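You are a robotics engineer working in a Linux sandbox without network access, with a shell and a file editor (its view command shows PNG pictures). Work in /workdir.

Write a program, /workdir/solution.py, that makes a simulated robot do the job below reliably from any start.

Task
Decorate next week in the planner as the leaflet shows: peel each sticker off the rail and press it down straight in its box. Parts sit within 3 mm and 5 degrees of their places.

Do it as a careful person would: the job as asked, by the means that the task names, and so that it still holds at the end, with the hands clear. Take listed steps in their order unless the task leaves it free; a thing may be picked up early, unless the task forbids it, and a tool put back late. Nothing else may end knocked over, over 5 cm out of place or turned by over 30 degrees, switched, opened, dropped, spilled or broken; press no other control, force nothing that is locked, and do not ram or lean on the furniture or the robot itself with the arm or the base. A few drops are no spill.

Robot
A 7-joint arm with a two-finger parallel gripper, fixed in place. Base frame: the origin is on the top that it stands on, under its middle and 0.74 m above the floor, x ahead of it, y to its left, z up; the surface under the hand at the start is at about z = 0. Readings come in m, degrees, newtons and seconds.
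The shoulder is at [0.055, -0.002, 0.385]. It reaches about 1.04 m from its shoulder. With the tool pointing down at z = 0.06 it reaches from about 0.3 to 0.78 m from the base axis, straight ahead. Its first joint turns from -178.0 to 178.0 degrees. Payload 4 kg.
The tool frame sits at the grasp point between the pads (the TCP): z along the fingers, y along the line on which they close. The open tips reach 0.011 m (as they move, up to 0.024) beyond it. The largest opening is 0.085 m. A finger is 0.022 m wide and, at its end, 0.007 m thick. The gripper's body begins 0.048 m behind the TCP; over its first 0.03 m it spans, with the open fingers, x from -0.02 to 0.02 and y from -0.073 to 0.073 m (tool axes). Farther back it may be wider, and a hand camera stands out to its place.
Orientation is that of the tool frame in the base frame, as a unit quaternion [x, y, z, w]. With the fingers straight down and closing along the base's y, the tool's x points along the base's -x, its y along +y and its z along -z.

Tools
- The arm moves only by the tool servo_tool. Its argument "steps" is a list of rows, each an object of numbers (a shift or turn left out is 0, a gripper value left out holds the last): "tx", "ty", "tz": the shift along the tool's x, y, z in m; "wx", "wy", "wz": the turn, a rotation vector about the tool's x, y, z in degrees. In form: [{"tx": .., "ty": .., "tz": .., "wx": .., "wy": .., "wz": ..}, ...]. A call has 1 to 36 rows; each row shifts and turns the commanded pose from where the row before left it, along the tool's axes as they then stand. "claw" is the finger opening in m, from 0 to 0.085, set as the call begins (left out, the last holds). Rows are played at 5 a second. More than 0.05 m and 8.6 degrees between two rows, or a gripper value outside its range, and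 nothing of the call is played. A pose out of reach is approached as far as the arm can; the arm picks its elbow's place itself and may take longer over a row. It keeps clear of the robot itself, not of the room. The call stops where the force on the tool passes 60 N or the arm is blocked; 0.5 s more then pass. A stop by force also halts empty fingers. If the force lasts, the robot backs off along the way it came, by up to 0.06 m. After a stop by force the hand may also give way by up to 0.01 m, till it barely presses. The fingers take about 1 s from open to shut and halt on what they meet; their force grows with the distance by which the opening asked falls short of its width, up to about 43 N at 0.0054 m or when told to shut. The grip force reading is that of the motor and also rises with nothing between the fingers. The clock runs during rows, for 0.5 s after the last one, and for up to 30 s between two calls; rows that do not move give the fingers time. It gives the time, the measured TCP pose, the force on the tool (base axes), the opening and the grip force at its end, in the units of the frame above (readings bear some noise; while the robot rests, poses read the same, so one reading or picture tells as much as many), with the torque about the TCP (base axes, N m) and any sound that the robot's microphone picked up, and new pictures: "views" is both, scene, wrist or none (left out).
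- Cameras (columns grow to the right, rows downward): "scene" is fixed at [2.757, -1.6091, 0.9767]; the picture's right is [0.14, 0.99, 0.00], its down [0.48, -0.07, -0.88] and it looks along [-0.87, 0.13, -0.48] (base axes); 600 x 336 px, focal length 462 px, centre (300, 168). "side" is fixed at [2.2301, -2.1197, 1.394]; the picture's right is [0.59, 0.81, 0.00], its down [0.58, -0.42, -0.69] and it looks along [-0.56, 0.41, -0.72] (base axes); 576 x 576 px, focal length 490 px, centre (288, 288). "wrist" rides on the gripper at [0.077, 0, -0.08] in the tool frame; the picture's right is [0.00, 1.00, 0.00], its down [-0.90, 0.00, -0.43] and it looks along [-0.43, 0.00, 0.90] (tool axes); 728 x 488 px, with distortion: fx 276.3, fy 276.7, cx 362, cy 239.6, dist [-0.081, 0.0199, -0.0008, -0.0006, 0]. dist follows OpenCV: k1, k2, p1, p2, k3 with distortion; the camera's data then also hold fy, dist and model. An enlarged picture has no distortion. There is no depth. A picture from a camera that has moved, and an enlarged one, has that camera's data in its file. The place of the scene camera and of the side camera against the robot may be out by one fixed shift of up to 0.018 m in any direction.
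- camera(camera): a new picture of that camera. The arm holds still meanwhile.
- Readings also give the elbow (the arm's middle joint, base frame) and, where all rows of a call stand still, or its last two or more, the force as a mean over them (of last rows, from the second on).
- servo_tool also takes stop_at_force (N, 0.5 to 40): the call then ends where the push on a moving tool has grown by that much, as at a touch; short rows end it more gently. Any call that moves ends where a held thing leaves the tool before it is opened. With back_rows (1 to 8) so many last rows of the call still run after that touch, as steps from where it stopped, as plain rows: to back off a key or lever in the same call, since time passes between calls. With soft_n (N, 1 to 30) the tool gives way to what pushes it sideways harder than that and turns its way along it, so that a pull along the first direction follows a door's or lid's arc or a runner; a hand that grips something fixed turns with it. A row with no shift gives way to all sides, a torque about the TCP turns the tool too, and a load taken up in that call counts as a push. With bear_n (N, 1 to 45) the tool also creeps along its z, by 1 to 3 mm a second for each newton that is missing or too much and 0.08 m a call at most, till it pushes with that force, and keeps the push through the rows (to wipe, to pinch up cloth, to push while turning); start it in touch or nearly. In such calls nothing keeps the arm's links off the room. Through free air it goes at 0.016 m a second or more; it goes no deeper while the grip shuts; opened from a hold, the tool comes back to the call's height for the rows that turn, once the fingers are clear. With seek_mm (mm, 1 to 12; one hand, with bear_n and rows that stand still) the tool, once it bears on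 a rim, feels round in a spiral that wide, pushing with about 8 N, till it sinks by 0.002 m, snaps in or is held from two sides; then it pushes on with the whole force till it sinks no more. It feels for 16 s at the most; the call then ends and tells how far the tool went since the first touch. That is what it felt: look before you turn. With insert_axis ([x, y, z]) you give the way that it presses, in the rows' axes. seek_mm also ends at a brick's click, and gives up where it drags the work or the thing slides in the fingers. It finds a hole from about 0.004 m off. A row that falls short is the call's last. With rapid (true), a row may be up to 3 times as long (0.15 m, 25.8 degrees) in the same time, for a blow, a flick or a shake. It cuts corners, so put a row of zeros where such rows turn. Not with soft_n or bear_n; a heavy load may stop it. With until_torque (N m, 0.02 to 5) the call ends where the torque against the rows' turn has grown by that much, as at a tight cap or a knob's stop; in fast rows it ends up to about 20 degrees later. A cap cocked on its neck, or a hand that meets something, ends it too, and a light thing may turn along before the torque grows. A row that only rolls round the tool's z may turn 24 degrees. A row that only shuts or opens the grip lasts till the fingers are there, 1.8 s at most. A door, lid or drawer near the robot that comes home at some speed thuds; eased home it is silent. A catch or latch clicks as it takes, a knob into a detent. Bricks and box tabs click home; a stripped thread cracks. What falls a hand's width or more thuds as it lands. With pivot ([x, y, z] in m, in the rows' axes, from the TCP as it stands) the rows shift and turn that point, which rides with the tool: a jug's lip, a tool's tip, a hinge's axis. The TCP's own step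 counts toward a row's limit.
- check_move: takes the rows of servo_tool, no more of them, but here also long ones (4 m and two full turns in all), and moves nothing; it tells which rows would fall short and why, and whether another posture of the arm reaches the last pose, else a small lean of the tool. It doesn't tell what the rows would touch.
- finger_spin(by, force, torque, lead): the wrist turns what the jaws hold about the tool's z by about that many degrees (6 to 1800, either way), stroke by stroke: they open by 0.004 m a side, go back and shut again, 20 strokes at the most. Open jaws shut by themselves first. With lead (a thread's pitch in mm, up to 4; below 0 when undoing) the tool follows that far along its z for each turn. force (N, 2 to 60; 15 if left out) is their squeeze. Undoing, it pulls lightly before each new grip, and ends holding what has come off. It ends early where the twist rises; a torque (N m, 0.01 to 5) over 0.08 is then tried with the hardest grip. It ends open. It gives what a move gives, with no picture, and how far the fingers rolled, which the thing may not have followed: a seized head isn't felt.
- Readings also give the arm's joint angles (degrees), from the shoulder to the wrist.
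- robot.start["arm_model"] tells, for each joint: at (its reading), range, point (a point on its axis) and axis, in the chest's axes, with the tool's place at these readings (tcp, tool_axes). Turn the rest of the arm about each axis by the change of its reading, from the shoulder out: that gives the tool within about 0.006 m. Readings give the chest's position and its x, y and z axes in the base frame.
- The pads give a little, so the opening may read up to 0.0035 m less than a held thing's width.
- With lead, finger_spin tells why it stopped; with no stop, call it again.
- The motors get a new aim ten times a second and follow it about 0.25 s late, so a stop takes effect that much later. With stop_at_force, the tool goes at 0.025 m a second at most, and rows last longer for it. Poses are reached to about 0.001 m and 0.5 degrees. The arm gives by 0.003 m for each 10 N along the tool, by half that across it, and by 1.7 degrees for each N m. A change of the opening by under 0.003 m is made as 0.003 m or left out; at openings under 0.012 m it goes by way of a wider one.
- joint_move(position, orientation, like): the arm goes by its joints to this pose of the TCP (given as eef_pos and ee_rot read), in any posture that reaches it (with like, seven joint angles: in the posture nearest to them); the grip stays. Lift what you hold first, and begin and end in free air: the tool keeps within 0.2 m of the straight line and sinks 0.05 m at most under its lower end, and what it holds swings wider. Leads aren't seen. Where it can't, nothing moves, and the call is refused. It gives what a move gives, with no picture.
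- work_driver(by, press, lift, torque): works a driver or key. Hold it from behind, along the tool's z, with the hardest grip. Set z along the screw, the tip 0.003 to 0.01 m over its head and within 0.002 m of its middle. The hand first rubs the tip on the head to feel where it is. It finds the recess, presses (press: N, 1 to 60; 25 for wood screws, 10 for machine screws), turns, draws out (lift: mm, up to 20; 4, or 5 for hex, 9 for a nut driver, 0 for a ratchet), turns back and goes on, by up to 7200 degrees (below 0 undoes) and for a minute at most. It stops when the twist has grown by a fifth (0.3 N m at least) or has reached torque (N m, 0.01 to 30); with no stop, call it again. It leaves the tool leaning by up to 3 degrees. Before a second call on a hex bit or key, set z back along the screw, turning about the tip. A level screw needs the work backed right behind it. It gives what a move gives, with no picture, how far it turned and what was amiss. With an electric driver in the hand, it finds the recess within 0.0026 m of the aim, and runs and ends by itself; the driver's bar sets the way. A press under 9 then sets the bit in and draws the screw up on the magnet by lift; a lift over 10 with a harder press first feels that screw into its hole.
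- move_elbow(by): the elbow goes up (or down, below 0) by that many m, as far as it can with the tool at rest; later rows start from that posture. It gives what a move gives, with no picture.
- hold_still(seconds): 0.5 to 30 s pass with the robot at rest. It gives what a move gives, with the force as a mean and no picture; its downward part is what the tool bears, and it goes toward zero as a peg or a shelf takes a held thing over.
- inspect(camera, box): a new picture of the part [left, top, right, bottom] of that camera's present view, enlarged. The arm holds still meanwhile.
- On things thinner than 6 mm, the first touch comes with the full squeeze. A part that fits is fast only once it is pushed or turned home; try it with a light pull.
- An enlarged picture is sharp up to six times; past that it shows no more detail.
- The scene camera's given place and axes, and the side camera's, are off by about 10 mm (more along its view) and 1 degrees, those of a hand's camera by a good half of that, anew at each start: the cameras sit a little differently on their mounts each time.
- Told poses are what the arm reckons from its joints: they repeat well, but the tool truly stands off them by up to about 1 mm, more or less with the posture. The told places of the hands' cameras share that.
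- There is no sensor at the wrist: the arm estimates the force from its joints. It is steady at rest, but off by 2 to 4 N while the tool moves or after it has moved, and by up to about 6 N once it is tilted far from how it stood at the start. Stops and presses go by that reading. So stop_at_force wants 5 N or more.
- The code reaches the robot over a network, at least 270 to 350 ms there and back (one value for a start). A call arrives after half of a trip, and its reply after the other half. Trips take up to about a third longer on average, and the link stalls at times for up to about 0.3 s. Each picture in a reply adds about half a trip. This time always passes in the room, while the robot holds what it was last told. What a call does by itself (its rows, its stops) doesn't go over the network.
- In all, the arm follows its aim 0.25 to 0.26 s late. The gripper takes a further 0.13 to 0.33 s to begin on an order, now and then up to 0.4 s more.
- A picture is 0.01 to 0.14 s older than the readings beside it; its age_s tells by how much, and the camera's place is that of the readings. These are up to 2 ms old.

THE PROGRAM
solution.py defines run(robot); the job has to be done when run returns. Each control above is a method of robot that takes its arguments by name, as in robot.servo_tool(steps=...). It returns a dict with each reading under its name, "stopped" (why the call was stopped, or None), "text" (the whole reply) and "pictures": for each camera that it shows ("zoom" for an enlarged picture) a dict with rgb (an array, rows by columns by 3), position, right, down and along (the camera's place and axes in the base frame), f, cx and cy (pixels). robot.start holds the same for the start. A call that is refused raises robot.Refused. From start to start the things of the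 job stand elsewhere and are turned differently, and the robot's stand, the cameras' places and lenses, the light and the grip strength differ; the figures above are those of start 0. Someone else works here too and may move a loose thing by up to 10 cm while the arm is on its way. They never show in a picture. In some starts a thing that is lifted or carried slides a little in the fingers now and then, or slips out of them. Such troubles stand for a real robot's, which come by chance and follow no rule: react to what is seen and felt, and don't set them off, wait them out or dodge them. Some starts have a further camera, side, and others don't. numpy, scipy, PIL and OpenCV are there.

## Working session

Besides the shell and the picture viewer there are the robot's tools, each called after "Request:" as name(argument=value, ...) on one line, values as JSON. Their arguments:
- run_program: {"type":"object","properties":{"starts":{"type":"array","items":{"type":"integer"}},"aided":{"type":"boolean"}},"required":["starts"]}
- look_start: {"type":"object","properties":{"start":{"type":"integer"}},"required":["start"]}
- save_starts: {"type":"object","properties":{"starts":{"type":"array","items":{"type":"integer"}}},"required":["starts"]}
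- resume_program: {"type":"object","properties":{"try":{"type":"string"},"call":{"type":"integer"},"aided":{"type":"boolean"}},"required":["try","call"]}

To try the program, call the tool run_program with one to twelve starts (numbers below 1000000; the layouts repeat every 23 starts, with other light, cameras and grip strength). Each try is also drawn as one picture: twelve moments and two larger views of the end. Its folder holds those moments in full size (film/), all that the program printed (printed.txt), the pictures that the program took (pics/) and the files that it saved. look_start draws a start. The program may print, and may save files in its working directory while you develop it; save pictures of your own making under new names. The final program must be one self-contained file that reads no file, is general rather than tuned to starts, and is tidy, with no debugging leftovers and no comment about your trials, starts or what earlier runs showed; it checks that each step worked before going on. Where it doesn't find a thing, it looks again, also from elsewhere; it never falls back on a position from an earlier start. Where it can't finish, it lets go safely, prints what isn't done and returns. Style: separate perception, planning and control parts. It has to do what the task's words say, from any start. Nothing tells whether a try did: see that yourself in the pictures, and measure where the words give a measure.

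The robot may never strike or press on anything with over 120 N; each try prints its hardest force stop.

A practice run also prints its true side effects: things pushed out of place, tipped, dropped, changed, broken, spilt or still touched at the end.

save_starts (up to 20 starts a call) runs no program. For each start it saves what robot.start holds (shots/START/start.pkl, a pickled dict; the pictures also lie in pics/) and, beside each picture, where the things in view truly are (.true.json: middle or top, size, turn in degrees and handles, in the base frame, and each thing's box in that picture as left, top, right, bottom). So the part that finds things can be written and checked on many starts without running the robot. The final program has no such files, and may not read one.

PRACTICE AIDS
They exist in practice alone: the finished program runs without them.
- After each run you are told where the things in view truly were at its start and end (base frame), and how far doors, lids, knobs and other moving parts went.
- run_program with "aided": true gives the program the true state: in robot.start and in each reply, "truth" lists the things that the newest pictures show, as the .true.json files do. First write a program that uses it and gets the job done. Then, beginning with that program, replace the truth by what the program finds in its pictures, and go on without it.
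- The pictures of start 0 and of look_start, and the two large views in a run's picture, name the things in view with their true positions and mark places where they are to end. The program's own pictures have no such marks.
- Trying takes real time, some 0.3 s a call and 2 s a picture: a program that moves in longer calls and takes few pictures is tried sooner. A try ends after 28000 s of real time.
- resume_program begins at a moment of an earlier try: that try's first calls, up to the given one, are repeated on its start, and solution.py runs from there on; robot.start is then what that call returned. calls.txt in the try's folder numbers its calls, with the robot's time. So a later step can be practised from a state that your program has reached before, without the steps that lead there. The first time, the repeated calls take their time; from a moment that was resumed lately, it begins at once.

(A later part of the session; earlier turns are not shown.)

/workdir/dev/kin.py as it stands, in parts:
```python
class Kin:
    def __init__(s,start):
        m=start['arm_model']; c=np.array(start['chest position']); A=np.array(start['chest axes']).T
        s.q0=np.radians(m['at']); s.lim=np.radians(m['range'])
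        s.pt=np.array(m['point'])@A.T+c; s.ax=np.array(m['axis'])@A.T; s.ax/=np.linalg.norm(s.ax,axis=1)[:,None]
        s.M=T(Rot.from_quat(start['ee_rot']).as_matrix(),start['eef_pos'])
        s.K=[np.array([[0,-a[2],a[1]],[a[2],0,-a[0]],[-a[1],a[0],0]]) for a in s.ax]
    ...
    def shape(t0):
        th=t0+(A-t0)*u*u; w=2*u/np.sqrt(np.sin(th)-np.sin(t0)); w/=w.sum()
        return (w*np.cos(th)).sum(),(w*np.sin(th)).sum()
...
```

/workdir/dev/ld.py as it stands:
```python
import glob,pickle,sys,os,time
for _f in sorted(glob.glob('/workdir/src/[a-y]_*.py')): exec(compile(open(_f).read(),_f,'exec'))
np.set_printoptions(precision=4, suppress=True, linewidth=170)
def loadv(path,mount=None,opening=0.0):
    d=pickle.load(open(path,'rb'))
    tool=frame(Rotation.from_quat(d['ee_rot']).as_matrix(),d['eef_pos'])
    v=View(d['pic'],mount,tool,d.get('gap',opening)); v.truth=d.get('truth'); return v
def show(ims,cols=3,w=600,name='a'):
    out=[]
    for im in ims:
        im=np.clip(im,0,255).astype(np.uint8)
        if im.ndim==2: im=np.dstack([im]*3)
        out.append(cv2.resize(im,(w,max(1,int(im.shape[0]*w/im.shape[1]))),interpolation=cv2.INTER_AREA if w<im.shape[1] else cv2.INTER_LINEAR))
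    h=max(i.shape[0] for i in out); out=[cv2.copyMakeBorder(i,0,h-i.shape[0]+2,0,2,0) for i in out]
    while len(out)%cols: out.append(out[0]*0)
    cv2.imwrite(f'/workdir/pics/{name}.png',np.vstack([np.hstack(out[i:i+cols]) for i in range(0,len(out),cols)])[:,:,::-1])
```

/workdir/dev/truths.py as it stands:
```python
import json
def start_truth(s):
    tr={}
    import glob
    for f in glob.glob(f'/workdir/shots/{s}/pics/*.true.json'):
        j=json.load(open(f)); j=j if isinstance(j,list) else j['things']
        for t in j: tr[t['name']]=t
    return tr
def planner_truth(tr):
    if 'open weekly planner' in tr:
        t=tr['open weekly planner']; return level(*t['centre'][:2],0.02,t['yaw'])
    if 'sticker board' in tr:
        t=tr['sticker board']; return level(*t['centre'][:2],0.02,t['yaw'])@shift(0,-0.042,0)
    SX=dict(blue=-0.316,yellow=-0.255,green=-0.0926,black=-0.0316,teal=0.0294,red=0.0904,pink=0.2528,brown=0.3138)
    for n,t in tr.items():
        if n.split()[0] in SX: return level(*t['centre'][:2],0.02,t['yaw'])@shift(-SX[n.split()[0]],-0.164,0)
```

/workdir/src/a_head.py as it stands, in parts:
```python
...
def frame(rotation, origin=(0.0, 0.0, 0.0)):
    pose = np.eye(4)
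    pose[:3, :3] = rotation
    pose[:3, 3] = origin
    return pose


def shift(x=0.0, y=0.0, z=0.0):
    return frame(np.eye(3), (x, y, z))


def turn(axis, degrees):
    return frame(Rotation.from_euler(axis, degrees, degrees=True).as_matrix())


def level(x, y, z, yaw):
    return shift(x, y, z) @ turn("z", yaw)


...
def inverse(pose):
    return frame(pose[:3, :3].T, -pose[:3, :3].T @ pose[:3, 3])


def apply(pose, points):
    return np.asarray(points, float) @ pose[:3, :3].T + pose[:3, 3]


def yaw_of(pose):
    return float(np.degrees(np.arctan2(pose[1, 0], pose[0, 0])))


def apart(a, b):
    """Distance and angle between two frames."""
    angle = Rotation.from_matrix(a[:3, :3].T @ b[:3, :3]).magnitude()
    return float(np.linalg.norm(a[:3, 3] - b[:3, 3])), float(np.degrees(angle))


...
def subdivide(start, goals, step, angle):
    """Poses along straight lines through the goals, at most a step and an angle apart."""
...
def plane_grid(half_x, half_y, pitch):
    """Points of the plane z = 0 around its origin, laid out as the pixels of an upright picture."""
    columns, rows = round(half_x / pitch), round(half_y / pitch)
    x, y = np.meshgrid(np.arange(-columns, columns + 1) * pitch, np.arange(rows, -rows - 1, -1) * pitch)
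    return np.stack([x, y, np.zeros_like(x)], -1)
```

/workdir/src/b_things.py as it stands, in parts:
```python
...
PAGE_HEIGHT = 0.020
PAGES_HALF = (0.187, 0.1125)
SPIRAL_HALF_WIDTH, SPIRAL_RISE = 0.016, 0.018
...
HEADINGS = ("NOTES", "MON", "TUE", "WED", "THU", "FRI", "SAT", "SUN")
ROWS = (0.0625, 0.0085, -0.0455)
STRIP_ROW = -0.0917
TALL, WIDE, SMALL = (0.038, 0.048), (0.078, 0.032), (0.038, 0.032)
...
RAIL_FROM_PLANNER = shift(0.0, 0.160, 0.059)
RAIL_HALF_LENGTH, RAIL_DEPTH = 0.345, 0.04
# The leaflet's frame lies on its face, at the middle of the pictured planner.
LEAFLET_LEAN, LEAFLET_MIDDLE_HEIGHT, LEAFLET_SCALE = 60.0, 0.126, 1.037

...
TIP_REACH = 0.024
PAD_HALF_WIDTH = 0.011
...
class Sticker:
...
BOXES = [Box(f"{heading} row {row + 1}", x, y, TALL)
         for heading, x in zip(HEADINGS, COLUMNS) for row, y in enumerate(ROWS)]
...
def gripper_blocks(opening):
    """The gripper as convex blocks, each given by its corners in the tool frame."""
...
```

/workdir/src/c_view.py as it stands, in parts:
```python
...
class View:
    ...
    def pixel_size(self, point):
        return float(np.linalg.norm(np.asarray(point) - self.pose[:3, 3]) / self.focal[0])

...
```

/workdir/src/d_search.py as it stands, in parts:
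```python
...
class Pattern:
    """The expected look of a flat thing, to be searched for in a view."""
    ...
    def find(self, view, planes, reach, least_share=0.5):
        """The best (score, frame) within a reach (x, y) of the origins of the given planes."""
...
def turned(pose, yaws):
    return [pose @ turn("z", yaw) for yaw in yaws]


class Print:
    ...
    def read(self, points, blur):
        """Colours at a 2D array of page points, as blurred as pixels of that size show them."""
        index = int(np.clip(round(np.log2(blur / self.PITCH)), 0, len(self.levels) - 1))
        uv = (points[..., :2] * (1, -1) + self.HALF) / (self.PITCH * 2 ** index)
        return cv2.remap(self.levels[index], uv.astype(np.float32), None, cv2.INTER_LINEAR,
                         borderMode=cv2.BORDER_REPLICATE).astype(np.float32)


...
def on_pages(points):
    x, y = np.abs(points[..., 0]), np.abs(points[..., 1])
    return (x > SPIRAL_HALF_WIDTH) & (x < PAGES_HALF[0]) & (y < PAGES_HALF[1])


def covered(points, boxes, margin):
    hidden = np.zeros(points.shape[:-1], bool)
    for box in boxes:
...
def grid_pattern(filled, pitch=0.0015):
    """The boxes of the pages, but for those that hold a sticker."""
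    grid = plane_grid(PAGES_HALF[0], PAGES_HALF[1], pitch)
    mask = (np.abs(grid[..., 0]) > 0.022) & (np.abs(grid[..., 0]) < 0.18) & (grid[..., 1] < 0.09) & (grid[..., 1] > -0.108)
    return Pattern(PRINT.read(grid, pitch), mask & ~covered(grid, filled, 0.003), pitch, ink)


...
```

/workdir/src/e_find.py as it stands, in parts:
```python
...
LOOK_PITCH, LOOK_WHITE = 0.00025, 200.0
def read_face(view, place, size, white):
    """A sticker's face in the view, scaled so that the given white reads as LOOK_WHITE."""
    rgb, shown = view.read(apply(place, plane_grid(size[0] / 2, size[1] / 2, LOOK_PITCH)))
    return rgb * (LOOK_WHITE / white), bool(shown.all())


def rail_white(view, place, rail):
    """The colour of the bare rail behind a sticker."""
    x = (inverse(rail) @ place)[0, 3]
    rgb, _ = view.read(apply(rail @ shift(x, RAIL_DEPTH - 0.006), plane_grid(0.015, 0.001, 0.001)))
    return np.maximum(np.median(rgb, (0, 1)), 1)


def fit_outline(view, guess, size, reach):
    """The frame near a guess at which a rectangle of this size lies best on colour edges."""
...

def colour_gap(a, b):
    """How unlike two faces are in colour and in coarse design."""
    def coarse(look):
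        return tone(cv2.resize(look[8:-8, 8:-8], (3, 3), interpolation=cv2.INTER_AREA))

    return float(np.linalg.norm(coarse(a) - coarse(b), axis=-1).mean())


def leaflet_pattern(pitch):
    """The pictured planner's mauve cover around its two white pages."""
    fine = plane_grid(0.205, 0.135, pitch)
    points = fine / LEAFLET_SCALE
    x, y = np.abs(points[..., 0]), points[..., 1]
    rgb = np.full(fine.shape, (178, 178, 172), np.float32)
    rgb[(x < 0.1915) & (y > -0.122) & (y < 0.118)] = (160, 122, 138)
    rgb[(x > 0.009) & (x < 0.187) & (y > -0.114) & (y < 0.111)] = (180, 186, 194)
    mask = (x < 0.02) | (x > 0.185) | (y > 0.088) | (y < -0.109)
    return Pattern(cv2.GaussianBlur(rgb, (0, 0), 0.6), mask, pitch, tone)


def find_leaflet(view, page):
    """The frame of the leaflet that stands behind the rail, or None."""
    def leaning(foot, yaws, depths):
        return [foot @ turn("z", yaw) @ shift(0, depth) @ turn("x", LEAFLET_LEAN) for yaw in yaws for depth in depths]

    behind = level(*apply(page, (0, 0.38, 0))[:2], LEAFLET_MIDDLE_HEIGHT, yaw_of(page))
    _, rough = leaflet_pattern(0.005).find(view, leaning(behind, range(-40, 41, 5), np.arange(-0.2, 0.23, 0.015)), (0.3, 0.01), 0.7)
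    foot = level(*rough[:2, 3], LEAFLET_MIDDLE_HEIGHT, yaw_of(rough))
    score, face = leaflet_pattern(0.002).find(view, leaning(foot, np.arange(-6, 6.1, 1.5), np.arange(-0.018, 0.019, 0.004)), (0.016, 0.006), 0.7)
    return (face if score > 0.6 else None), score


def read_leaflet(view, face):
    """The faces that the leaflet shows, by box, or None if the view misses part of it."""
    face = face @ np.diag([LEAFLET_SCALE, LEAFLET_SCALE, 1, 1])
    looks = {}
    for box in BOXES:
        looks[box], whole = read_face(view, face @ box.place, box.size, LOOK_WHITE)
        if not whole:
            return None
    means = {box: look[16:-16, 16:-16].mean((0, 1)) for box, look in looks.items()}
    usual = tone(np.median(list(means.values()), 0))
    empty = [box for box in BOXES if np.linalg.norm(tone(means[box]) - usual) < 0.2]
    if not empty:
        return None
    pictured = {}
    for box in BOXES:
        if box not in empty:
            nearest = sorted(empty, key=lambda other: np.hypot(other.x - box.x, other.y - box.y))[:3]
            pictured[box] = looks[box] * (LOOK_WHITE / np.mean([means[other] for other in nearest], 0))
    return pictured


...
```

```bash
cd /workdir/src && python - <<'E'
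s=open('b_things.py').read()
s=s.replace("ROWS = (0.0625, 0.0085, -0.0455)","ROWS = (0.0643, 0.0103, -0.0437)").replace("STRIP_ROW = -0.0917","STRIP_ROW = -0.0899").replace("(0.187, 0.1125)","(0.187, 0.113)").replace("60.0, 0.126, 1.037","60.0, 0.128, 1.037")
open('b_things.py','w').write(s)
s=open('d_search.py').read()
s=s.replace("""    mask = (np.abs(grid[..., 0]) > 0.022) & (np.abs(grid[..., 0]) < 0.18) & (grid[..., 1] < 0.09) & (grid[..., 1] > -0.108)
""","""    x, y = np.abs(grid[..., 0]), grid[..., 1]
    mask = (x > 0.022) & (x < 0.18) & (y > -0.108) & (y < 0.092)
""")
open('d_search.py','w').write(s)
s=open('e_find.py').read()
s=s.replace("""    x, y = np.abs(points[..., 0]), points[..., 1]
    rgb = np.full(fine.shape, (178, 178, 172), np.float32)
    rgb[(x < 0.1915) & (y > -0.122) & (y < 0.118)] = (160, 122, 138)
    rgb[(x > 0.009) & (x < 0.187) & (y > -0.114) & (y < 0.111)] = (180, 186, 194)
    mask = (x < 0.02) | (x > 0.185) | (y > 0.088) | (y < -0.109)
""","""    x, y = np.abs(points[..., 0]), np.abs(points[..., 1])
    rgb = np.full(fine.shape, (178, 178, 172), np.float32)
    rgb[(x < 0.1915) & (y < 0.12)] = (160, 122, 138)
    rgb[(x > 0.009) & (x < PAGES_HALF[0]) & (y < PAGES_HALF[1])] = (180, 186, 194)
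    mask = (x < 0.022) | (x > 0.185) | (y > 0.107) | (points[..., 1] > 0.09)
""")
a=s.index('    behind = level(');b=s.index('def read_leaflet')
s=s[:a]+'''    face = level(*apply(page, (0, 0.38, 0))[:2], 0, yaw_of(page))
    stages = [(0.007, np.arange(-40, 41, 8), np.arange(-0.2, 0.23, 0.025), (0.3, 0.014)),
              (0.004, np.arange(-9, 10, 3), np.arange(-0.032, 0.033, 0.008), (0.024, 0.008)),
              (0.002, np.arange(-2, 3), np.arange(-0.008, 0.009, 0.004), (0.008, 0.004))]
    for pitch, yaws, depths, reach in stages:
        foot = level(*face[:2, 3], LEAFLET_MIDDLE_HEIGHT, yaw_of(face))
        score, face = leaflet_pattern(pitch).find(view, leaning(foot, yaws, depths), reach, 0.55)
    return face, score


'''+s[b:]
s=s.replace('''"""The frame of the leaflet that stands behind the rail, or None."""''','''"""The frame of the likeliest leaflet behind the rail, and its score."""''')
s=s.replace('''def colour_gap(''','''def find_on_rail(view, page, sticker):
    """The sticker's frame and face near its known place on the rail, or (None, None)."""
    place = fit_outline(view, page @ sticker.place, sticker.size, 0.006)
    look, whole = read_face(view, place, sticker.size, rail_white(view, place, page @ RAIL_FROM_PLANNER))
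    return (place, look) if whole and colour_gap(look, sticker.look) < 0.2 else (None, None)


def find_on_page(view, guess, sticker, reach, flat=None):
    """(score, frame) of a sticker that lies on white paper; flat(points) tells the part to go by."""
    margin = 16
    rgb = np.pad(sticker.look, ((margin, margin), (margin, margin), (0, 0)), constant_values=LOOK_WHITE)
    blur = 0.5 * view.pixel_size(guess[:3, 3]) / LOOK_PITCH
    rgb = cv2.GaussianBlur(rgb.astype(np.float32), (0, 0), max(blur, 0.7))
    points = plane_grid(sticker.size[0] / 2 + margin * LOOK_PITCH, sticker.size[1] / 2 + margin * LOOK_PITCH, LOOK_PITCH)
    mask = np.ones(points.shape[:2], bool) if flat is None else flat(points)
    coarse = Pattern(cv2.GaussianBlur(rgb, (0, 0), 1.5)[::4, ::4], mask[::4, ::4], 4 * LOOK_PITCH, tone)
    _, place = coarse.find(view, turned(guess, range(-12, 13, 2)), (reach, reach))
    return Pattern(rgb, mask, LOOK_PITCH, tone).find(view, turned(place, np.arange(-2, 2.1, 0.4)), (0.0015, 0.0015))


def colour_gap(''')
open('e_find.py','w').write(s)
E
cat > f_arm.py <<'E'


# ======================================================================================================
# Planning
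# ======================================================================================================

class ArmModel:
    """The arm's kinematics. Postures are in degrees."""

    def __init__(self, start):
        model, axes = start["arm_model"], np.array(start["chest axes"]).T
        self.home = np.array(model["at"], float)
        self.limits = np.array(model["range"], float)
        self.points = np.array(model["point"]) @ axes.T + start["chest position"]
        self.axes = np.array(model["axis"]) @ axes.T
        self.axes /= np.linalg.norm(self.axes, axis=1)[:, None]
        self.tool = frame(Rotation.from_quat(start["ee_rot"]).as_matrix(), start["eef_pos"])
        self.shoulder, elbow, wrist = self.points[[1, 3, 5]]
        self.upper_arm, self.forearm = np.linalg.norm(elbow - self.shoulder), np.linalg.norm(wrist - elbow)
        self.wrist_in_tool = apply(inverse(self.tool), wrist)

    def forward(self, posture):
        """The tool's frame, and a point on each joint's axis with its direction."""
        steps = Rotation.from_rotvec(self.axes * (posture - self.home)[:, None], degrees=True).as_matrix()
        rotation, origin, points, axes = np.eye(3), np.zeros(3), np.zeros((7, 3)), np.zeros((7, 3))
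        for i, step in enumerate(steps):
            points[i], axes[i] = rotation @ self.points[i] + origin, rotation @ self.axes[i]
            rotation = rotation @ step
            origin = points[i] - rotation @ self.points[i]
        return frame(rotation, origin) @ self.tool, points, axes

    def solve(self, goal, posture):
        """The posture near the given one that reaches a goal, whatever the joints' ranges; or None."""
        for _ in range(40):
            tool, points, axes = self.forward(posture)
            error = np.r_[goal[:3, 3] - tool[:3, 3], 0.3 * Rotation.from_matrix(goal[:3, :3] @ tool[:3, :3].T).as_rotvec()]
            if np.linalg.norm(error) < 5e-4:
                return posture
            jacobian = np.vstack([np.cross(axes, tool[:3, 3] - points).T, 0.3 * axes.T])
            step = jacobian.T @ np.linalg.solve(jacobian @ jacobian.T + 1e-4 * np.eye(6), error)
            posture = posture + np.degrees(step * min(1, 0.5 / np.abs(step).max()))
        return None

    def in_reach(self, goal):
        span = np.linalg.norm(apply(goal, self.wrist_in_tool) - self.shoulder)
        return 0.36 < span / (self.upper_arm + self.forearm) < 0.985

    def postures(self, goal):
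        """The two postures with the elbow up that reach a goal, one for each way of the wrist."""
        if not self.in_reach(goal):
            return []
        wrist = apply(goal, self.wrist_in_tool) - self.shoulder
        a, b, c = self.upper_arm, self.forearm, np.linalg.norm(wrist)
        lean = np.arccos(wrist[2] / c) - np.arccos((a * a + c * c - b * b) / (2 * a * c))
        bend = np.pi - np.arccos((a * a + b * b - c * c) / (2 * a * b))
        posture = np.degrees([np.arctan2(wrist[1], wrist[0]), lean, 0, bend, 0, 0, 0])
        for _ in range(2):  # aim the tool by the wrist's three joints
            tool, _, axes = self.forward(posture)
            along, across = np.sign(axes[6] @ tool[:3, 2]) * goal[:3, 2], np.cross(axes[5], axes[4])
            posture[4] += np.degrees(np.arctan2(along @ np.cross(axes[4], across), along @ across))
            posture[5] = np.degrees(np.arccos(np.clip(along @ axes[4], -1, 1)))
            tool, _, axes = self.forward(posture)
            posture[6] += np.degrees(np.arctan2(np.cross(tool[:3, 0], goal[:3, 0]) @ axes[6], tool[:3, 0] @ goal[:3, 0]))
        posture = self.solve(goal, posture)
        if posture is None:
            return []
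        flipped = posture * (1, 1, 1, 1, 1, -1, 1) + (0, 0, 0, 0, 180, 0, 180)
        return [(way + 180) % 360 - 180 for way in (posture, flipped)]

    def strain(self, posture):
        """0 for an easy posture, 1 for one that is as near to a joint's end as is wise."""
        room = np.minimum(posture - self.limits[:, 0], self.limits[:, 1] - posture)
        room[3] = min(room[3], posture[3] - 15)
        return max(0.0, (25 - room.min()) / 20, 0.4 * (1 - abs(posture[5]) / 20))


class Room:
    """What the arm must keep clear of, as boxes."""

    # Spheres (x, y, z, radius) in the tool frame around the gripper's body, the wrist and the camera.
    BULK = np.array([(0, 0, -0.11, 0.045), (0, 0, -0.15, 0.048), (0, 0, -0.2, 0.052), (0, 0, -0.26, 0.055),
                     (0.075, -0.03, -0.095, 0.025), (0.075, 0.03, -0.095, 0.025), (0.06, 0, -0.14, 0.045)])
    LEAFLET_TOP = 0.28

    def __init__(self, model, page=None, stickers=()):
        self.model = model
        x, y, z = model.shoulder
        spans = [(np.eye(4), (x - 0.35, y - 0.23, 0), (x + 0.085, y + 0.23, z - 0.27)),  # the robot's stand
                 (np.eye(4), (x - 0.35, y - 0.3, 0), (x - 0.15, y + 0.3, 1.5))]  # the post behind the arm
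        if page is None:
            spans.append((np.eye(4), (-2, -2, -1), (2, 2, self.LEAFLET_TOP)))
        else:
            rail = page @ RAIL_FROM_PLANNER
            spans += [(page, (-2, -2, -1), (2, 2, -0.004)),
                      (page, (-SPIRAL_HALF_WIDTH, -0.115, -1), (SPIRAL_HALF_WIDTH, 0.115, 0.01)),
                      (page, (-0.009, -0.115, -1), (0.009, 0.115, SPIRAL_RISE)),
                      (rail, (-RAIL_HALF_LENGTH, 0, -1), (RAIL_HALF_LENGTH, RAIL_DEPTH, 0)),
                      (rail, (-0.42, RAIL_DEPTH + 0.035, -1), (0.42, 0.5, self.LEAFLET_TOP - rail[2, 3]))]
            spans += [(page @ sticker.place, (-sticker.size[0] / 2, -sticker.size[1] / 2, -0.002),
                       (sticker.size[0] / 2, sticker.size[1] / 2, 0.002)) for sticker in stickers]
        self.frames = np.array([inverse(pose @ shift(*np.add(low, high) / 2)) for pose, low, high in spans])
        self.halves = np.array([np.subtract(high, low) / 2 for _, low, high in spans])
        self.fingers = {}

    def _distance(self, points):
        local = np.einsum("bij,pj->bpi", self.frames[:, :3, :3], points) + self.frames[:, None, :3, 3]
        beyond = np.abs(local) - self.halves[:, None]
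        return (np.linalg.norm(np.maximum(beyond, 0), axis=-1) + np.minimum(beyond.max(-1), 0)).min(0)

    def gap(self, posture, opening=0.0):
        """The least distance between the arm and the room, or between the hand and the arm."""
        if opening not in self.fingers:
            self.fingers[opening] = np.vstack([np.linspace(block[:4], block[4:], 7).reshape(-1, 3)
                                               for block in gripper_blocks(opening)])
        tool, joints, _ = self.model.forward(posture)
        hand = apply(tool, np.vstack([self.fingers[opening], self.BULK[:, :3]]))
        radii = np.r_[np.zeros(len(self.fingers[opening])), self.BULK[:, 3]]
        forearm = np.linspace(joints[3], joints[5], 5)
        trunk = np.vstack([np.linspace(joints[1] - (0, 0, 0.28), joints[1], 6), np.linspace(joints[1], joints[3], 7)])
        own = np.linalg.norm(hand[:, None] - trunk, axis=-1).min(1) - radii - 0.07
        return float(min((self._distance(hand) - radii).min(), self._distance(forearm).min() - 0.06, own.min()))

    def rate(self, posture, legs, limit=1.0):
        """The greatest strain along straight moves through (goal, opening) legs; infinite if they fail."""
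        worst, pose = self.model.strain(posture), self.model.forward(posture)[0]
        for goal, opening in legs:
            for pose in subdivide(pose, [goal], 0.06, 15):
                posture = self.model.solve(pose, posture)
                if posture is None or self.gap(posture, opening) < 0.001:
                    return np.inf
                worst = max(worst, self.model.strain(posture))
                if worst > limit:
                    return np.inf
        return worst

    def route(self, start, goal):
        """Postures through which the joints can go from one posture to another in free air, or None."""
        def raised(posture, share):
            return posture + share * (np.array([0, 10, 0, 75, 0, 0, 0]) - posture) * (0, 1, 1, 1, 0, 0, 0)

        def sweep(a, b):
            return np.linspace(a, b, 2 + int(np.abs(b - a).max() / 5))

        least = min(0.04, self.gap(start) - 0.004, self.gap(goal) - 0.004)
        for share in (0, 0.2, 0.4, 0.7, 1.0):
            stops = [start, raised(start, share), raised(goal, share), goal] if share else [start, goal]
            if all(self.gap(posture) > least for a, b in zip(stops, stops[1:]) for posture in sweep(a, b)):
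                return [posture for a, b in zip(stops, stops[1:])
                        for posture in np.linspace(a, b, 2 + int(np.abs(b - a)[:6].max() / 60))[1:]]
        return None
E
cat > g_plan.py <<'E'


# The wrist camera's place in the tool frame, and a direction from it in which nothing hides the view.
CAMERA_IN_TOOL = np.array([0.077, 0.0, -0.08])
CLEAR_SIGHT = np.array([-0.14, 0.0, 0.99])


def sighting(rotation, point, distance):
    """The tool pose of this orientation from which the camera sees a point at that distance."""
    return frame(rotation, np.asarray(point) - rotation @ (CAMERA_IN_TOOL + CLEAR_SIGHT * distance))


def plan_view(room, posture, point, distance, direction, across, seen=()):
    """A posture from which the camera sees a point, as near as can be to a wished direction of sight,
    with the picture's long side along a wished axis, and unlike the orientations already seen."""
    options = []
    for tilt, swing, roll in itertools.product((0, 15, 30, 45, 60), range(0, 360, 30), range(0, 360, 20)):
        if tilt == 0 and swing:
            continue
        rotation = (turn("z", swing) @ turn("y", 180 - tilt) @ turn("z", roll))[:3, :3]
        pose = sighting(rotation, point, distance)
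        if room.model.in_reach(pose) and all(apart(pose, other)[1] > 35 for other in seen):
            off_sight = np.degrees(np.arccos(np.clip(rotation @ CLEAR_SIGHT @ direction, -1, 1)))
            off_axis = np.degrees(np.arccos(min(abs(rotation[:, 1] @ across), 1)))
            options.append(((off_sight + 0.7 * off_axis) / 40, pose))
    best = (np.inf, None)
    for cost, pose in sorted(options, key=lambda option: option[0]):
        if cost > best[0]:
            break
        for candidate in room.model.postures(pose):
            strain = room.model.strain(candidate)
            total = cost + strain + np.abs(candidate - posture).max() / 400
            if strain < 1 and total < best[0] and room.gap(candidate) > 0.03:
                best = (total, candidate)
    return best[1]


def bending_path(tilt, pieces, piece, lowest):
    """Where the held end of a strip must go, against its far edge, for that edge to rest on a surface
    without sliding while the end comes down at a fixed tilt: (along, up) from first touch to lowest."""
    tilt = np.radians(tilt)
    slopes = np.full(pieces, 0.9 * tilt)
    top = pieces * piece * np.sin(tilt)
    path = [(-pieces * piece * np.cos(tilt), top)]
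    for height in lowest + (top - lowest) * (1 - np.linspace(0, 1, 11)[1:] ** 1.5):
        slopes = minimize(lambda s: np.sum(np.diff(np.r_[tilt, s]) ** 2), slopes, bounds=[(0, tilt)] * pieces, method="SLSQP",
                          constraints={"type": "eq", "fun": lambda s, h=height: np.sin(s).sum() - h / piece}).x
        path.append((-piece * np.cos(slopes).sum(), height))
    return path


class Hold:
    """A way to pinch a sticker by one end and to roll it off and on.

    The sticker is taken as a strip that runs along y from the held end and bends in stiff pieces.
    The skew is the angle between the fingers and the strip, in its plane; the side is that of the camera.
    """

    OPENING = 0.025
    PICK_TILT = 35
    REST = 0.0012  # the height of the first bend over the page while the sticker's place is checked

    def __init__(self, size, skew, side, lay_tilt, end_tilt):
        self.size, self.skew, self.lay_tilt, self.end_tilt = size, skew, lay_tilt, end_tilt
        if size == TALL:
            self.strip, self.length, self.pieces, depth = np.eye(4), size[1], 3, 0.012
        else:
            self.strip, self.length, self.pieces, depth = turn("z", -90 * side), size[0], 4, 0.012
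        self.piece = self.length / self.pieces
        self.bend = self.piece - self.length / 2
        along = np.array([np.sin(np.radians(skew)), np.cos(np.radians(skew)), 0])
        across = side * np.array([along[1], -along[0], 0])
        tip = np.array([0, depth - self.length / 2 - PAD_HALF_WIDTH * abs(along[0]), 0])
        if size == TALL:  # centre the pinched patch on the strip
            pad = (tip + np.linspace(-1, 1, 23)[:, None, None] * PAD_HALF_WIDTH * across
                   - np.linspace(0, 0.035, 36)[:, None] * along)
            tip[0] = -pad[pad[..., 1] > -self.length / 2][:, 0].mean()
        else:  # keep the pads off the rail's edge
            tip[0] = side * (0.005 + PAD_HALF_WIDTH * along[1])
        self.grip = frame(np.column_stack([across, np.cross(along, across), along]), tip - TIP_REACH * along)

    def pose(self, place, tilt, along=0.0, up=0.0):
        """The tool pose with the held piece tilted about the first bend, and that bend shifted from its flat place."""
        return place @ self.strip @ shift(0, self.bend + along, up) @ turn("x", -tilt) @ shift(0, -self.bend) @ self.grip

    def rolling(self, place, tilt, lowest):
        """Tool poses that roll the sticker onto a surface, from the first touch of its far edge."""
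        free = self.length - self.piece
        return [self.pose(place, tilt, free + along, up) for along, up in bending_path(tilt, self.pieces - 1, self.piece, lowest)]

    def hanging(self, place, tilt, height):
        """The tool pose with the straight sticker's far edge that high over its place."""
        free, angle = self.length - self.piece, np.radians(tilt)
        return self.pose(place, tilt, free * (1 - np.cos(angle)), free * np.sin(angle) + height)

    def before(self, place):
        """The tool pose in front of the rail from which the open fingers slide over the sticker's end."""
        return place @ shift(0, -0.035, 0.002) @ inverse(place) @ self.pose(place, self.PICK_TILT)

    def watching(self, place):
        """A tool pose from which the camera has a clear sight of a sticker."""
        rotation = self.pose(place, self.lay_tilt)[:3, :3]
        poses = (sighting(rotation, place[:3, 3], distance) for distance in np.arange(0.17, 0.4, 0.01))
        return next(pose for pose in poses if apply(pose, (0, 0, TIP_REACH))[2] > place[2, 3] + 0.045)

    def lying(self, points):
        """Which points of the sticker's frame lie on the page, clear of the fingers, while the end is held."""
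        return apply(inverse(self.strip), points)[..., 1] > self.bend + 0.3 * self.piece

    def dab_points(self):
        """Two points on each piece in the sticker's frame, from the far edge to the held end."""
        quarter = min(self.size) / 4
        return [apply(self.strip, (side * quarter * (-1) ** i, self.length / 2 - (i + 0.5) * self.piece, 0))
                for i in range(self.pieces) for side in (-1, 1)]

    def dabbing(self, place, point, upright):
        """The tool pose with the shut fingertips on a point; upright (0 to 1) turns the tool toward the vertical."""
        rotation = self.pose(place, self.end_tilt)[:3, :3]
        tipping = Rotation.align_vectors([[0, 0, -1]], [rotation[:, 2]])[0].as_rotvec()
        rotation = Rotation.from_rotvec(tipping * upright).as_matrix() @ rotation
        corners = np.array([(x, y, TIP_REACH) for x in (-PAD_HALF_WIDTH, PAD_HALF_WIDTH) for y in (-0.0065, 0.0065)]) @ rotation.T
        weights = np.exp((corners[:, 2].min() - corners[:, 2]) / 0.001)
        return frame(rotation, apply(place, point) - weights @ corners / weights.sum())


def holds_for(size):
    """(cost, hold) for the ways to hold a sticker of this size, the plainest first."""
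    if size == TALL:
        ways = [(0.0, 0, side, 65, 88) for side in (1, -1)]
        ways += [(skew / 100, side * skew, side, 65, 88) for skew in (15, 30, 40, 48, 55, 60) for side in (1, -1)]
    else:
        ways = [(cost, -8 * side, side, min(tilt - 5, 65), tilt)
                for cost, tilt in ((0, 80), (0.1, 70), (0.2, 62), (0.4, 55)) for side in (1, -1)]
    return [(way[0], Hold(size, *way[1:])) for way in ways]


@dataclass
class Plan:
    hold: Hold
    posture: np.ndarray  # at the pose that watches the sticker on the rail


def plan_sticker(room, posture, page, sticker, barred=()):
    """The hold and first posture with which the arm can best bring a sticker to its box, or None."""
    source, target = page @ sticker.place, page @ sticker.box.place
    best = (np.inf, None)
    for cost, hold in holds_for(sticker.size):
        if cost > best[0] or (hold.skew, hold.end_tilt) in barred:
            continue
        wide = hold.OPENING
        legs = [(shift(z=0.04) @ hold.before(source), wide), (hold.before(source), wide),
                (hold.pose(source, hold.PICK_TILT), wide), (hold.hanging(source, hold.PICK_TILT, 0.03), 0.0),
                (hold.hanging(target, hold.lay_tilt, 0.07), 0.0), (hold.pose(target, hold.lay_tilt, 0, hold.REST), 0.0),
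                (hold.pose(target, hold.end_tilt), 0.0), (hold.pose(target, hold.end_tilt, -0.025, 0.002), wide),
                (hold.pose(target, hold.end_tilt, -0.025, 0.05), wide), (hold.watching(target), wide)]
        if not all(room.model.in_reach(goal) for goal, _ in legs):
            continue
        for candidate in room.model.postures(hold.watching(source)):
            travel = np.abs(candidate - posture).max() / 1500
            total = cost + travel + room.rate(candidate, legs, min(1.0, best[0] - cost - travel))
            if total < best[0]:
                best = (total, Plan(hold, candidate))
    return best[1], best[0]


def plan_dabs(room, posture, hold, place):
    """Tool poses for pressing a sticker down, as upright as the arm and the room allow, or None."""
    best = (np.inf, None)
    for upright in (1.0, 0.8, 0.6, 0.4, 0.2, 0.0):
        poses = [hold.dabbing(place, point, upright) for point in hold.dab_points()]
        if 1 - upright < best[0] and all(room.model.in_reach(pose) for pose in poses):
            cost = 1 - upright + room.rate(posture, [(shift(z=0.04) @ poses[0], 0.0)] + [(pose, 0.0) for pose in poses])
            if cost < best[0]:
                best = (cost, poses)
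    return best[1]
E
cd ../dev; cat > t15.py <<'E'
exec(open('ld.py').read()); exec(open('truths.py').read())
SX=dict(blue=(-0.316,'SAT row 3'),yellow=(-0.255,'MON row 2'),green=(-0.0926,'WED row 3'),black=(-0.0316,'THU row 2'),teal=(0.0294,'NOTES row 1'),red=(0.0904,'SUN row 2'),pink=(0.2528,'FRI row 1'),brown=(0.3138,'TUE row 1'),purple=(-0.1738,'SAT-SUN strip'),orange=(0.1716,'MON-TUE strip'))
BX={b.name:b for b in BOXES}
done=set()
for s in map(int,sys.argv[1:]):
    st=pickle.load(open(f'../shots/{s}/start.pkl','rb')); P=planner_truth(start_truth(s))
    M=ArmModel(st); key=tuple(np.round(apply(inverse(P),M.shoulder)*50))
    if key in done: continue
    done.add(key)
    S=[Sticker(BX[b].size,shift(x,0.164 if BX[b].size==TALL else 0.1625,0.059),None,BX[b]) for n,(x,b) in SX.items()]
    q=M.home.copy(); out=[]; t0=time.time()
    for i,k in enumerate(S):
        room=Room(M,P,S[i+1:])
        p,c=plan_sticker(room,q,P,k)
        if p is None: out.append(list(SX)[i][:3]+':NONE'); continue
        q=p.posture
        qq=M.solve(p.hold.watching(P@k.box.place),q)
        d=plan_dabs(room,qq,p.hold,P@k.box.place)
        out.append('%s:%d/%d c%.2f d%s'%(list(SX)[i][:3],p.hold.skew,p.hold.end_tilt,c,'X' if d is None else '%d'%np.degrees(np.arccos(min(1,-d[0][2,2])))))
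    print(s,np.round(apply(inverse(P),M.shoulder)[:2],2),' '.join(out),'%.0fs'%(time.time()-t0))
E
python t15.py $(seq 0 23)
```

```text
0 [-0.46  0.4 ] blu:30/88 c1.33 d18 yel:0/88 c0.20 d0 gre:15/88 c0.16 d0 bla:15/88 c0.21 d0 tea:15/88 c0.39 d0 red:40/88 c0.43 d16 pin:48/88 c0.60 d0 bro:60/88 c0.61 d0 pur:NONE ora:-8/62 c0.29 d0 1s
1 [0.47 0.41] blu:-60/88 c0.71 d0 yel:-55/88 c0.56 d11 gre:-30/88 c0.33 d0 bla:-30/88 c0.31 d0 tea:-30/88 c0.30 d12 red:-15/88 c0.26 d0 pin:0/88 c0.11 d0 bro:-15/88 c0.17 d0 pur:8/62 c0.30 d0 ora:8/70 c1.04 dX 1s
2 [-0.48 -0.1 ] blu:NONE yel:-40/88 c1.24 d0 gre:0/88 c0.03 d0 bla:0/88 c0.12 d0 tea:-15/88 c0.52 d0 red:0/88 c0.13 d0 pin:15/88 c0.46 d0 bro:NONE pur:NONE ora:NONE 1s
4 [-0.53  0.35] blu:55/88 c0.69 d22 yel:0/88 c0.11 d0 gre:15/88 c0.16 d0 bla:15/88 c0.31 d0 tea:15/88 c0.46 d0 red:40/88 c0.43 d24 pin:48/88 c1.03 d0 bro:60/88 c1.24 d0 pur:NONE ora:-8/80 c0.43 d0 1s
5 [-0.46  0.35] blu:NONE yel:0/88 c0.04 d0 gre:0/88 c0.23 d0 bla:15/88 c0.16 d0 tea:15/88 c0.47 d0 red:30/88 c0.32 d12 pin:40/88 c0.55 d0 bro:55/88 c0.74 d0 pur:NONE ora:-8/62 c0.30 d0 1s
6 [-0.36  0.4 ] blu:15/88 c1.06 d0 yel:0/88 c0.02 d0 gre:15/88 c0.17 d0 bla:15/88 c0.16 d0 tea:15/88 c0.36 d0 red:30/88 c0.32 d0 pin:40/88 c0.52 d0 bro:48/88 c0.49 d0 pur:NONE ora:-8/80 c0.28 d0 1s
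7 [0.47 0.41] blu:-60/88 c0.71 d0 yel:-55/88 c0.56 d11 gre:-30/88 c0.33 d0 bla:-30/88 c0.31 d0 tea:-30/88 c0.30 d12 red:-15/88 c0.26 d0 pin:0/88 c0.12 d0 bro:-15/88 c0.17 d0 pur:8/62 c0.32 d0 ora:8/70 c1.04 dX 1s
11 [-0.41  0.4 ] blu:30/88 c0.83 d0 yel:0/88 c0.12 d0 gre:15/88 c0.17 d0 bla:15/88 c0.15 d0 tea:15/88 c0.33 d0 red:30/88 c0.32 d6 pin:40/88 c0.53 d0 bro:55/88 c0.57 d0 pur:NONE ora:-8/62 c0.31 d0 1s
12 [-0.51  0.35] blu:40/88 c0.81 d16 yel:0/88 c0.11 d0 gre:15/88 c0.17 d0 bla:15/88 c0.16 d0 tea:15/88 c0.37 d0 red:40/88 c0.43 d24 pin:48/88 c0.66 d0 bro:60/88 c0.66 d0 pur:NONE ora:-8/80 c0.42 d0 1s
13 [-0.51  0.35] blu:40/88 c0.82 d16 yel:0/88 c0.11 d0 gre:15/88 c0.17 d0 bla:15/88 c0.16 d0 tea:15/88 c0.37 d0 red:40/88 c0.43 d24 pin:48/88 c0.66 d0 bro:60/88 c0.66 d0 pur:NONE ora:-8/80 c0.37 d0 1s
14 [0.48 0.36] blu:-60/88 c0.72 d0 yel:-48/88 c0.49 d9 gre:-30/88 c0.32 d0 bla:-15/88 c0.17 d0 tea:-30/88 c0.33 d12 red:-15/88 c0.22 d0 pin:0/88 c0.11 d0 bro:-15/88 c0.48 d0 pur:8/62 c0.36 d0 ora:NONE 1s
16 [-0.46 -0.05] blu:NONE yel:-15/88 c0.92 d0 gre:0/88 c0.01 d0 bla:0/88 c0.12 d0 tea:-15/88 c0.51 d0 red:0/88 c0.13 d0 pin:15/88 c0.41 d0 bro:NONE pur:NONE ora:NONE 1s
17 [-0.53  0.36] blu:55/88 c0.63 d22 yel:0/88 c0.05 d0 gre:15/88 c0.16 d0 bla:15/88 c0.30 d0 tea:15/88 c0.46 d0 red:40/88 c0.43 d24 pin:48/88 c1.03 d0 bro:60/88 c1.23 d0 pur:NONE ora:-8/80 c0.44 d0 1s
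19 [-0.53  0.39] blu:48/88 c0.56 d28 yel:15/88 c0.18 d0 gre:30/88 c0.32 d0 bla:30/88 c0.30 d0 tea:40/88 c0.51 d0 red:48/88 c0.49 d28 pin:NONE bro:NONE pur:NONE ora:-8/80 c0.43 d0 1s
```

```bash
cd /workdir/dev; cat > t16.py <<'E'
exec(open('ld.py').read()); exec(open('truths.py').read())
SX=dict(blue=(-0.316,'SAT row 3'),yellow=(-0.255,'MON row 2'),green=(-0.0926,'WED row 3'),black=(-0.0316,'THU row 2'),teal=(0.0294,'NOTES row 1'),red=(0.0904,'SUN row 2'),pink=(0.2528,'FRI row 1'),brown=(0.3138,'TUE row 1'),purple=(-0.1738,'SAT-SUN strip'),orange=(0.1716,'MON-TUE strip'))
BX={b.name:b for b in BOXES}
def diag(s,name,maxn=30):
    st=pickle.load(open(f'../shots/{s}/start.pkl','rb')); P=planner_truth(start_truth(s)); M=ArmModel(st)
    S={n:Sticker(BX[b].size,shift(x,0.164 if BX[b].size==TALL else 0.1625,0.059),None,BX[b]) for n,(x,b) in SX.items()}
    k=S[name]; room=Room(M,P,[S[n] for n in list(S)[list(S).index(name)+1:]])
    source,target=P@k.place,P@k.box.place
    print('==',s,name)
    for cost,hold in holds_for(k.size):
        wide=0.025
        legs = [(hold.watching(source),wide),(shift(z=0.04) @ hold.before(source), wide), (hold.before(source), wide),
                (hold.pose(source, hold.PICK_TILT), wide), (hold.hanging(source, hold.PICK_TILT, 0.03), 0.0),
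                (hold.hanging(target, hold.lay_tilt, 0.07), 0.0), (hold.pose(target, hold.lay_tilt, 0, hold.REST), 0.0),
                (hold.pose(target, hold.end_tilt), 0.0), (hold.pose(target, hold.end_tilt, -0.025, 0.002), wide),
                (hold.pose(target, hold.end_tilt, -0.025, 0.05), wide), (hold.watching(target), wide)]
        spans=[np.linalg.norm(apply(g,M.wrist_in_tool)-M.shoulder) for g,_ in legs]
        line='%d/%d span %.3f(%d) %.3f(%d)'%(hold.skew,hold.end_tilt,min(spans),np.argmin(spans),max(spans),np.argmax(spans))
        if max(spans)>0.76 or min(spans)<0.2: continue
        for q in M.postures(legs[0][0]):
            pose=legs[0][0]; ws=(0,0,0);wg=(1,0)
            for i,(g,o) in enumerate(legs):
                for pose in subdivide(pose,[g],0.06,15):
                    q2=M.solve(pose,q)
                    if q2 is None: continue
                    q=q2; ws=max(ws,(M.strain(q),i,str(np.round(q[[1,3,4,5,6]]))),key=lambda t:t[0]); wg=min(wg,(room.gap(q,o),i))
            line+=' | s%.1f(%d)%s g%.0f(%d)'%(ws[0],ws[1],ws[2],wg[0]*1000,wg[1])
        print(line)
for a in sys.argv[1:]:
    s,n=a.split(':'); diag(int(s),n)
E
python t16.py 0:purple 16:purple 16:orange 14:orange 16:brown 16:blue 5:blue 19:pink 19:brown
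```

```text
== 0 purple
-8/70 span 0.275(0) 0.734(5) | s1.5(5)[ 80.  10. -43.  81. -35.] g2(0) | s3.3(5)[  80.   10.  137.  -81. -215.] g2(0)
-8/62 span 0.252(0) 0.703(7)
-8/55 span 0.242(0) 0.684(7)
== 16 purple
== 16 orange
== 14 orange
8/80 span 0.256(0) 0.726(7)
8/70 span 0.256(0) 0.694(5)
8/62 span 0.227(0) 0.662(7)
8/55 span 0.212(0) 0.643(7)
== 16 brown
15/88 span 0.222(10) 0.702(2) | s1.3(10)[ 67. 147. -40. -33.  56.] g6(6) | s1.3(10)[  67.  147.  139.   33. -124.] g6(6)
== 16 blue
-15/88 span 0.241(4) 0.752(10) | s1.2(4)[ 61. 144. -70.  32. -81.] g-2(3) | s1.2(4)[ 61. 144. 110. -32.  99.] g-2(3)
60/88 span 0.214(1) 0.370(6) | s5.6(5)[ 212.  129.  -15. -101.  184.] g-153(1) | s5.6(5)[ 213.  128. -195.  101.    5.] g-153(1)
== 5 blue
15/88 span 0.346(0) 0.736(6) | s1.4(6)[ 86.  12. -29.  90.  46.] g2(1) | s1.4(6)[  86.   12.  152.  -90. -134.] g2(1)
30/88 span 0.348(0) 0.679(6) | s0.3(0)[ 42. 125. -28.  50. 127.] g-18(0) | s0.2(0)[ 42. 125. 152. -50. -53.] g-17(0)
40/88 span 0.363(0) 0.646(6) | s0.1(0)[ 47. 122. -29.  55. 137.] g-73(0) | s0.1(0)[ 47. 122. 151. -55. -43.] g-73(0)
48/88 span 0.384(0) 0.623(6) | s0.2(7)[ 76.  83. -73.  10. 136.] g-105(0) | s0.2(7)[ 76.  83. 108. -10. -44.] g-105(0)
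55/88 span 0.398(4) 0.607(6) | s0.8(7)[ 84.  84. -92.   9. 166.] g-114(0) | s0.2(7)[ 83.  84.  89.  -9. -14.] g-114(0)
60/88 span 0.391(4) 0.598(6) | s1.3(7)[ 86.  85. -98.  15. 175.] g-125(0) | s0.2(0)[ 61. 109. 154. -72. -33.] g-125(0)
== 19 pink
48/88 span 0.514(10) 0.730(2) | s1.1(2)[ 96.  18. -75.  70.  46.] g6(6) | s1.1(2)[  96.   18.  105.  -70. -134.] g6(6)
55/88 span 0.491(10) 0.700(2) | s0.7(7)[  70.   94. -123.   43.  164.] g0(6) | s0.1(2)[  90.   37.   97.  -63. -118.] g0(6)
60/88 span 0.465(0) 0.681(2) | s0.8(7)[  73.   94. -126.   51.  167.] g-3(6) | s0.0(0)0 g-3(6)
== 19 brown
55/88 span 0.418(7) 0.746(2) | s1.6(1)[ 98.   8. -79.  64.  39.] g6(6) | s1.6(1)[  98.    8.  101.  -64. -141.] g6(6)
60/88 span 0.421(7) 0.727(2) | s1.6(7)[  72.  112. -116.   63.  182.] g6(6) | s1.0(2)[  97.   21.   93.  -58. -126.] g6(6)
```

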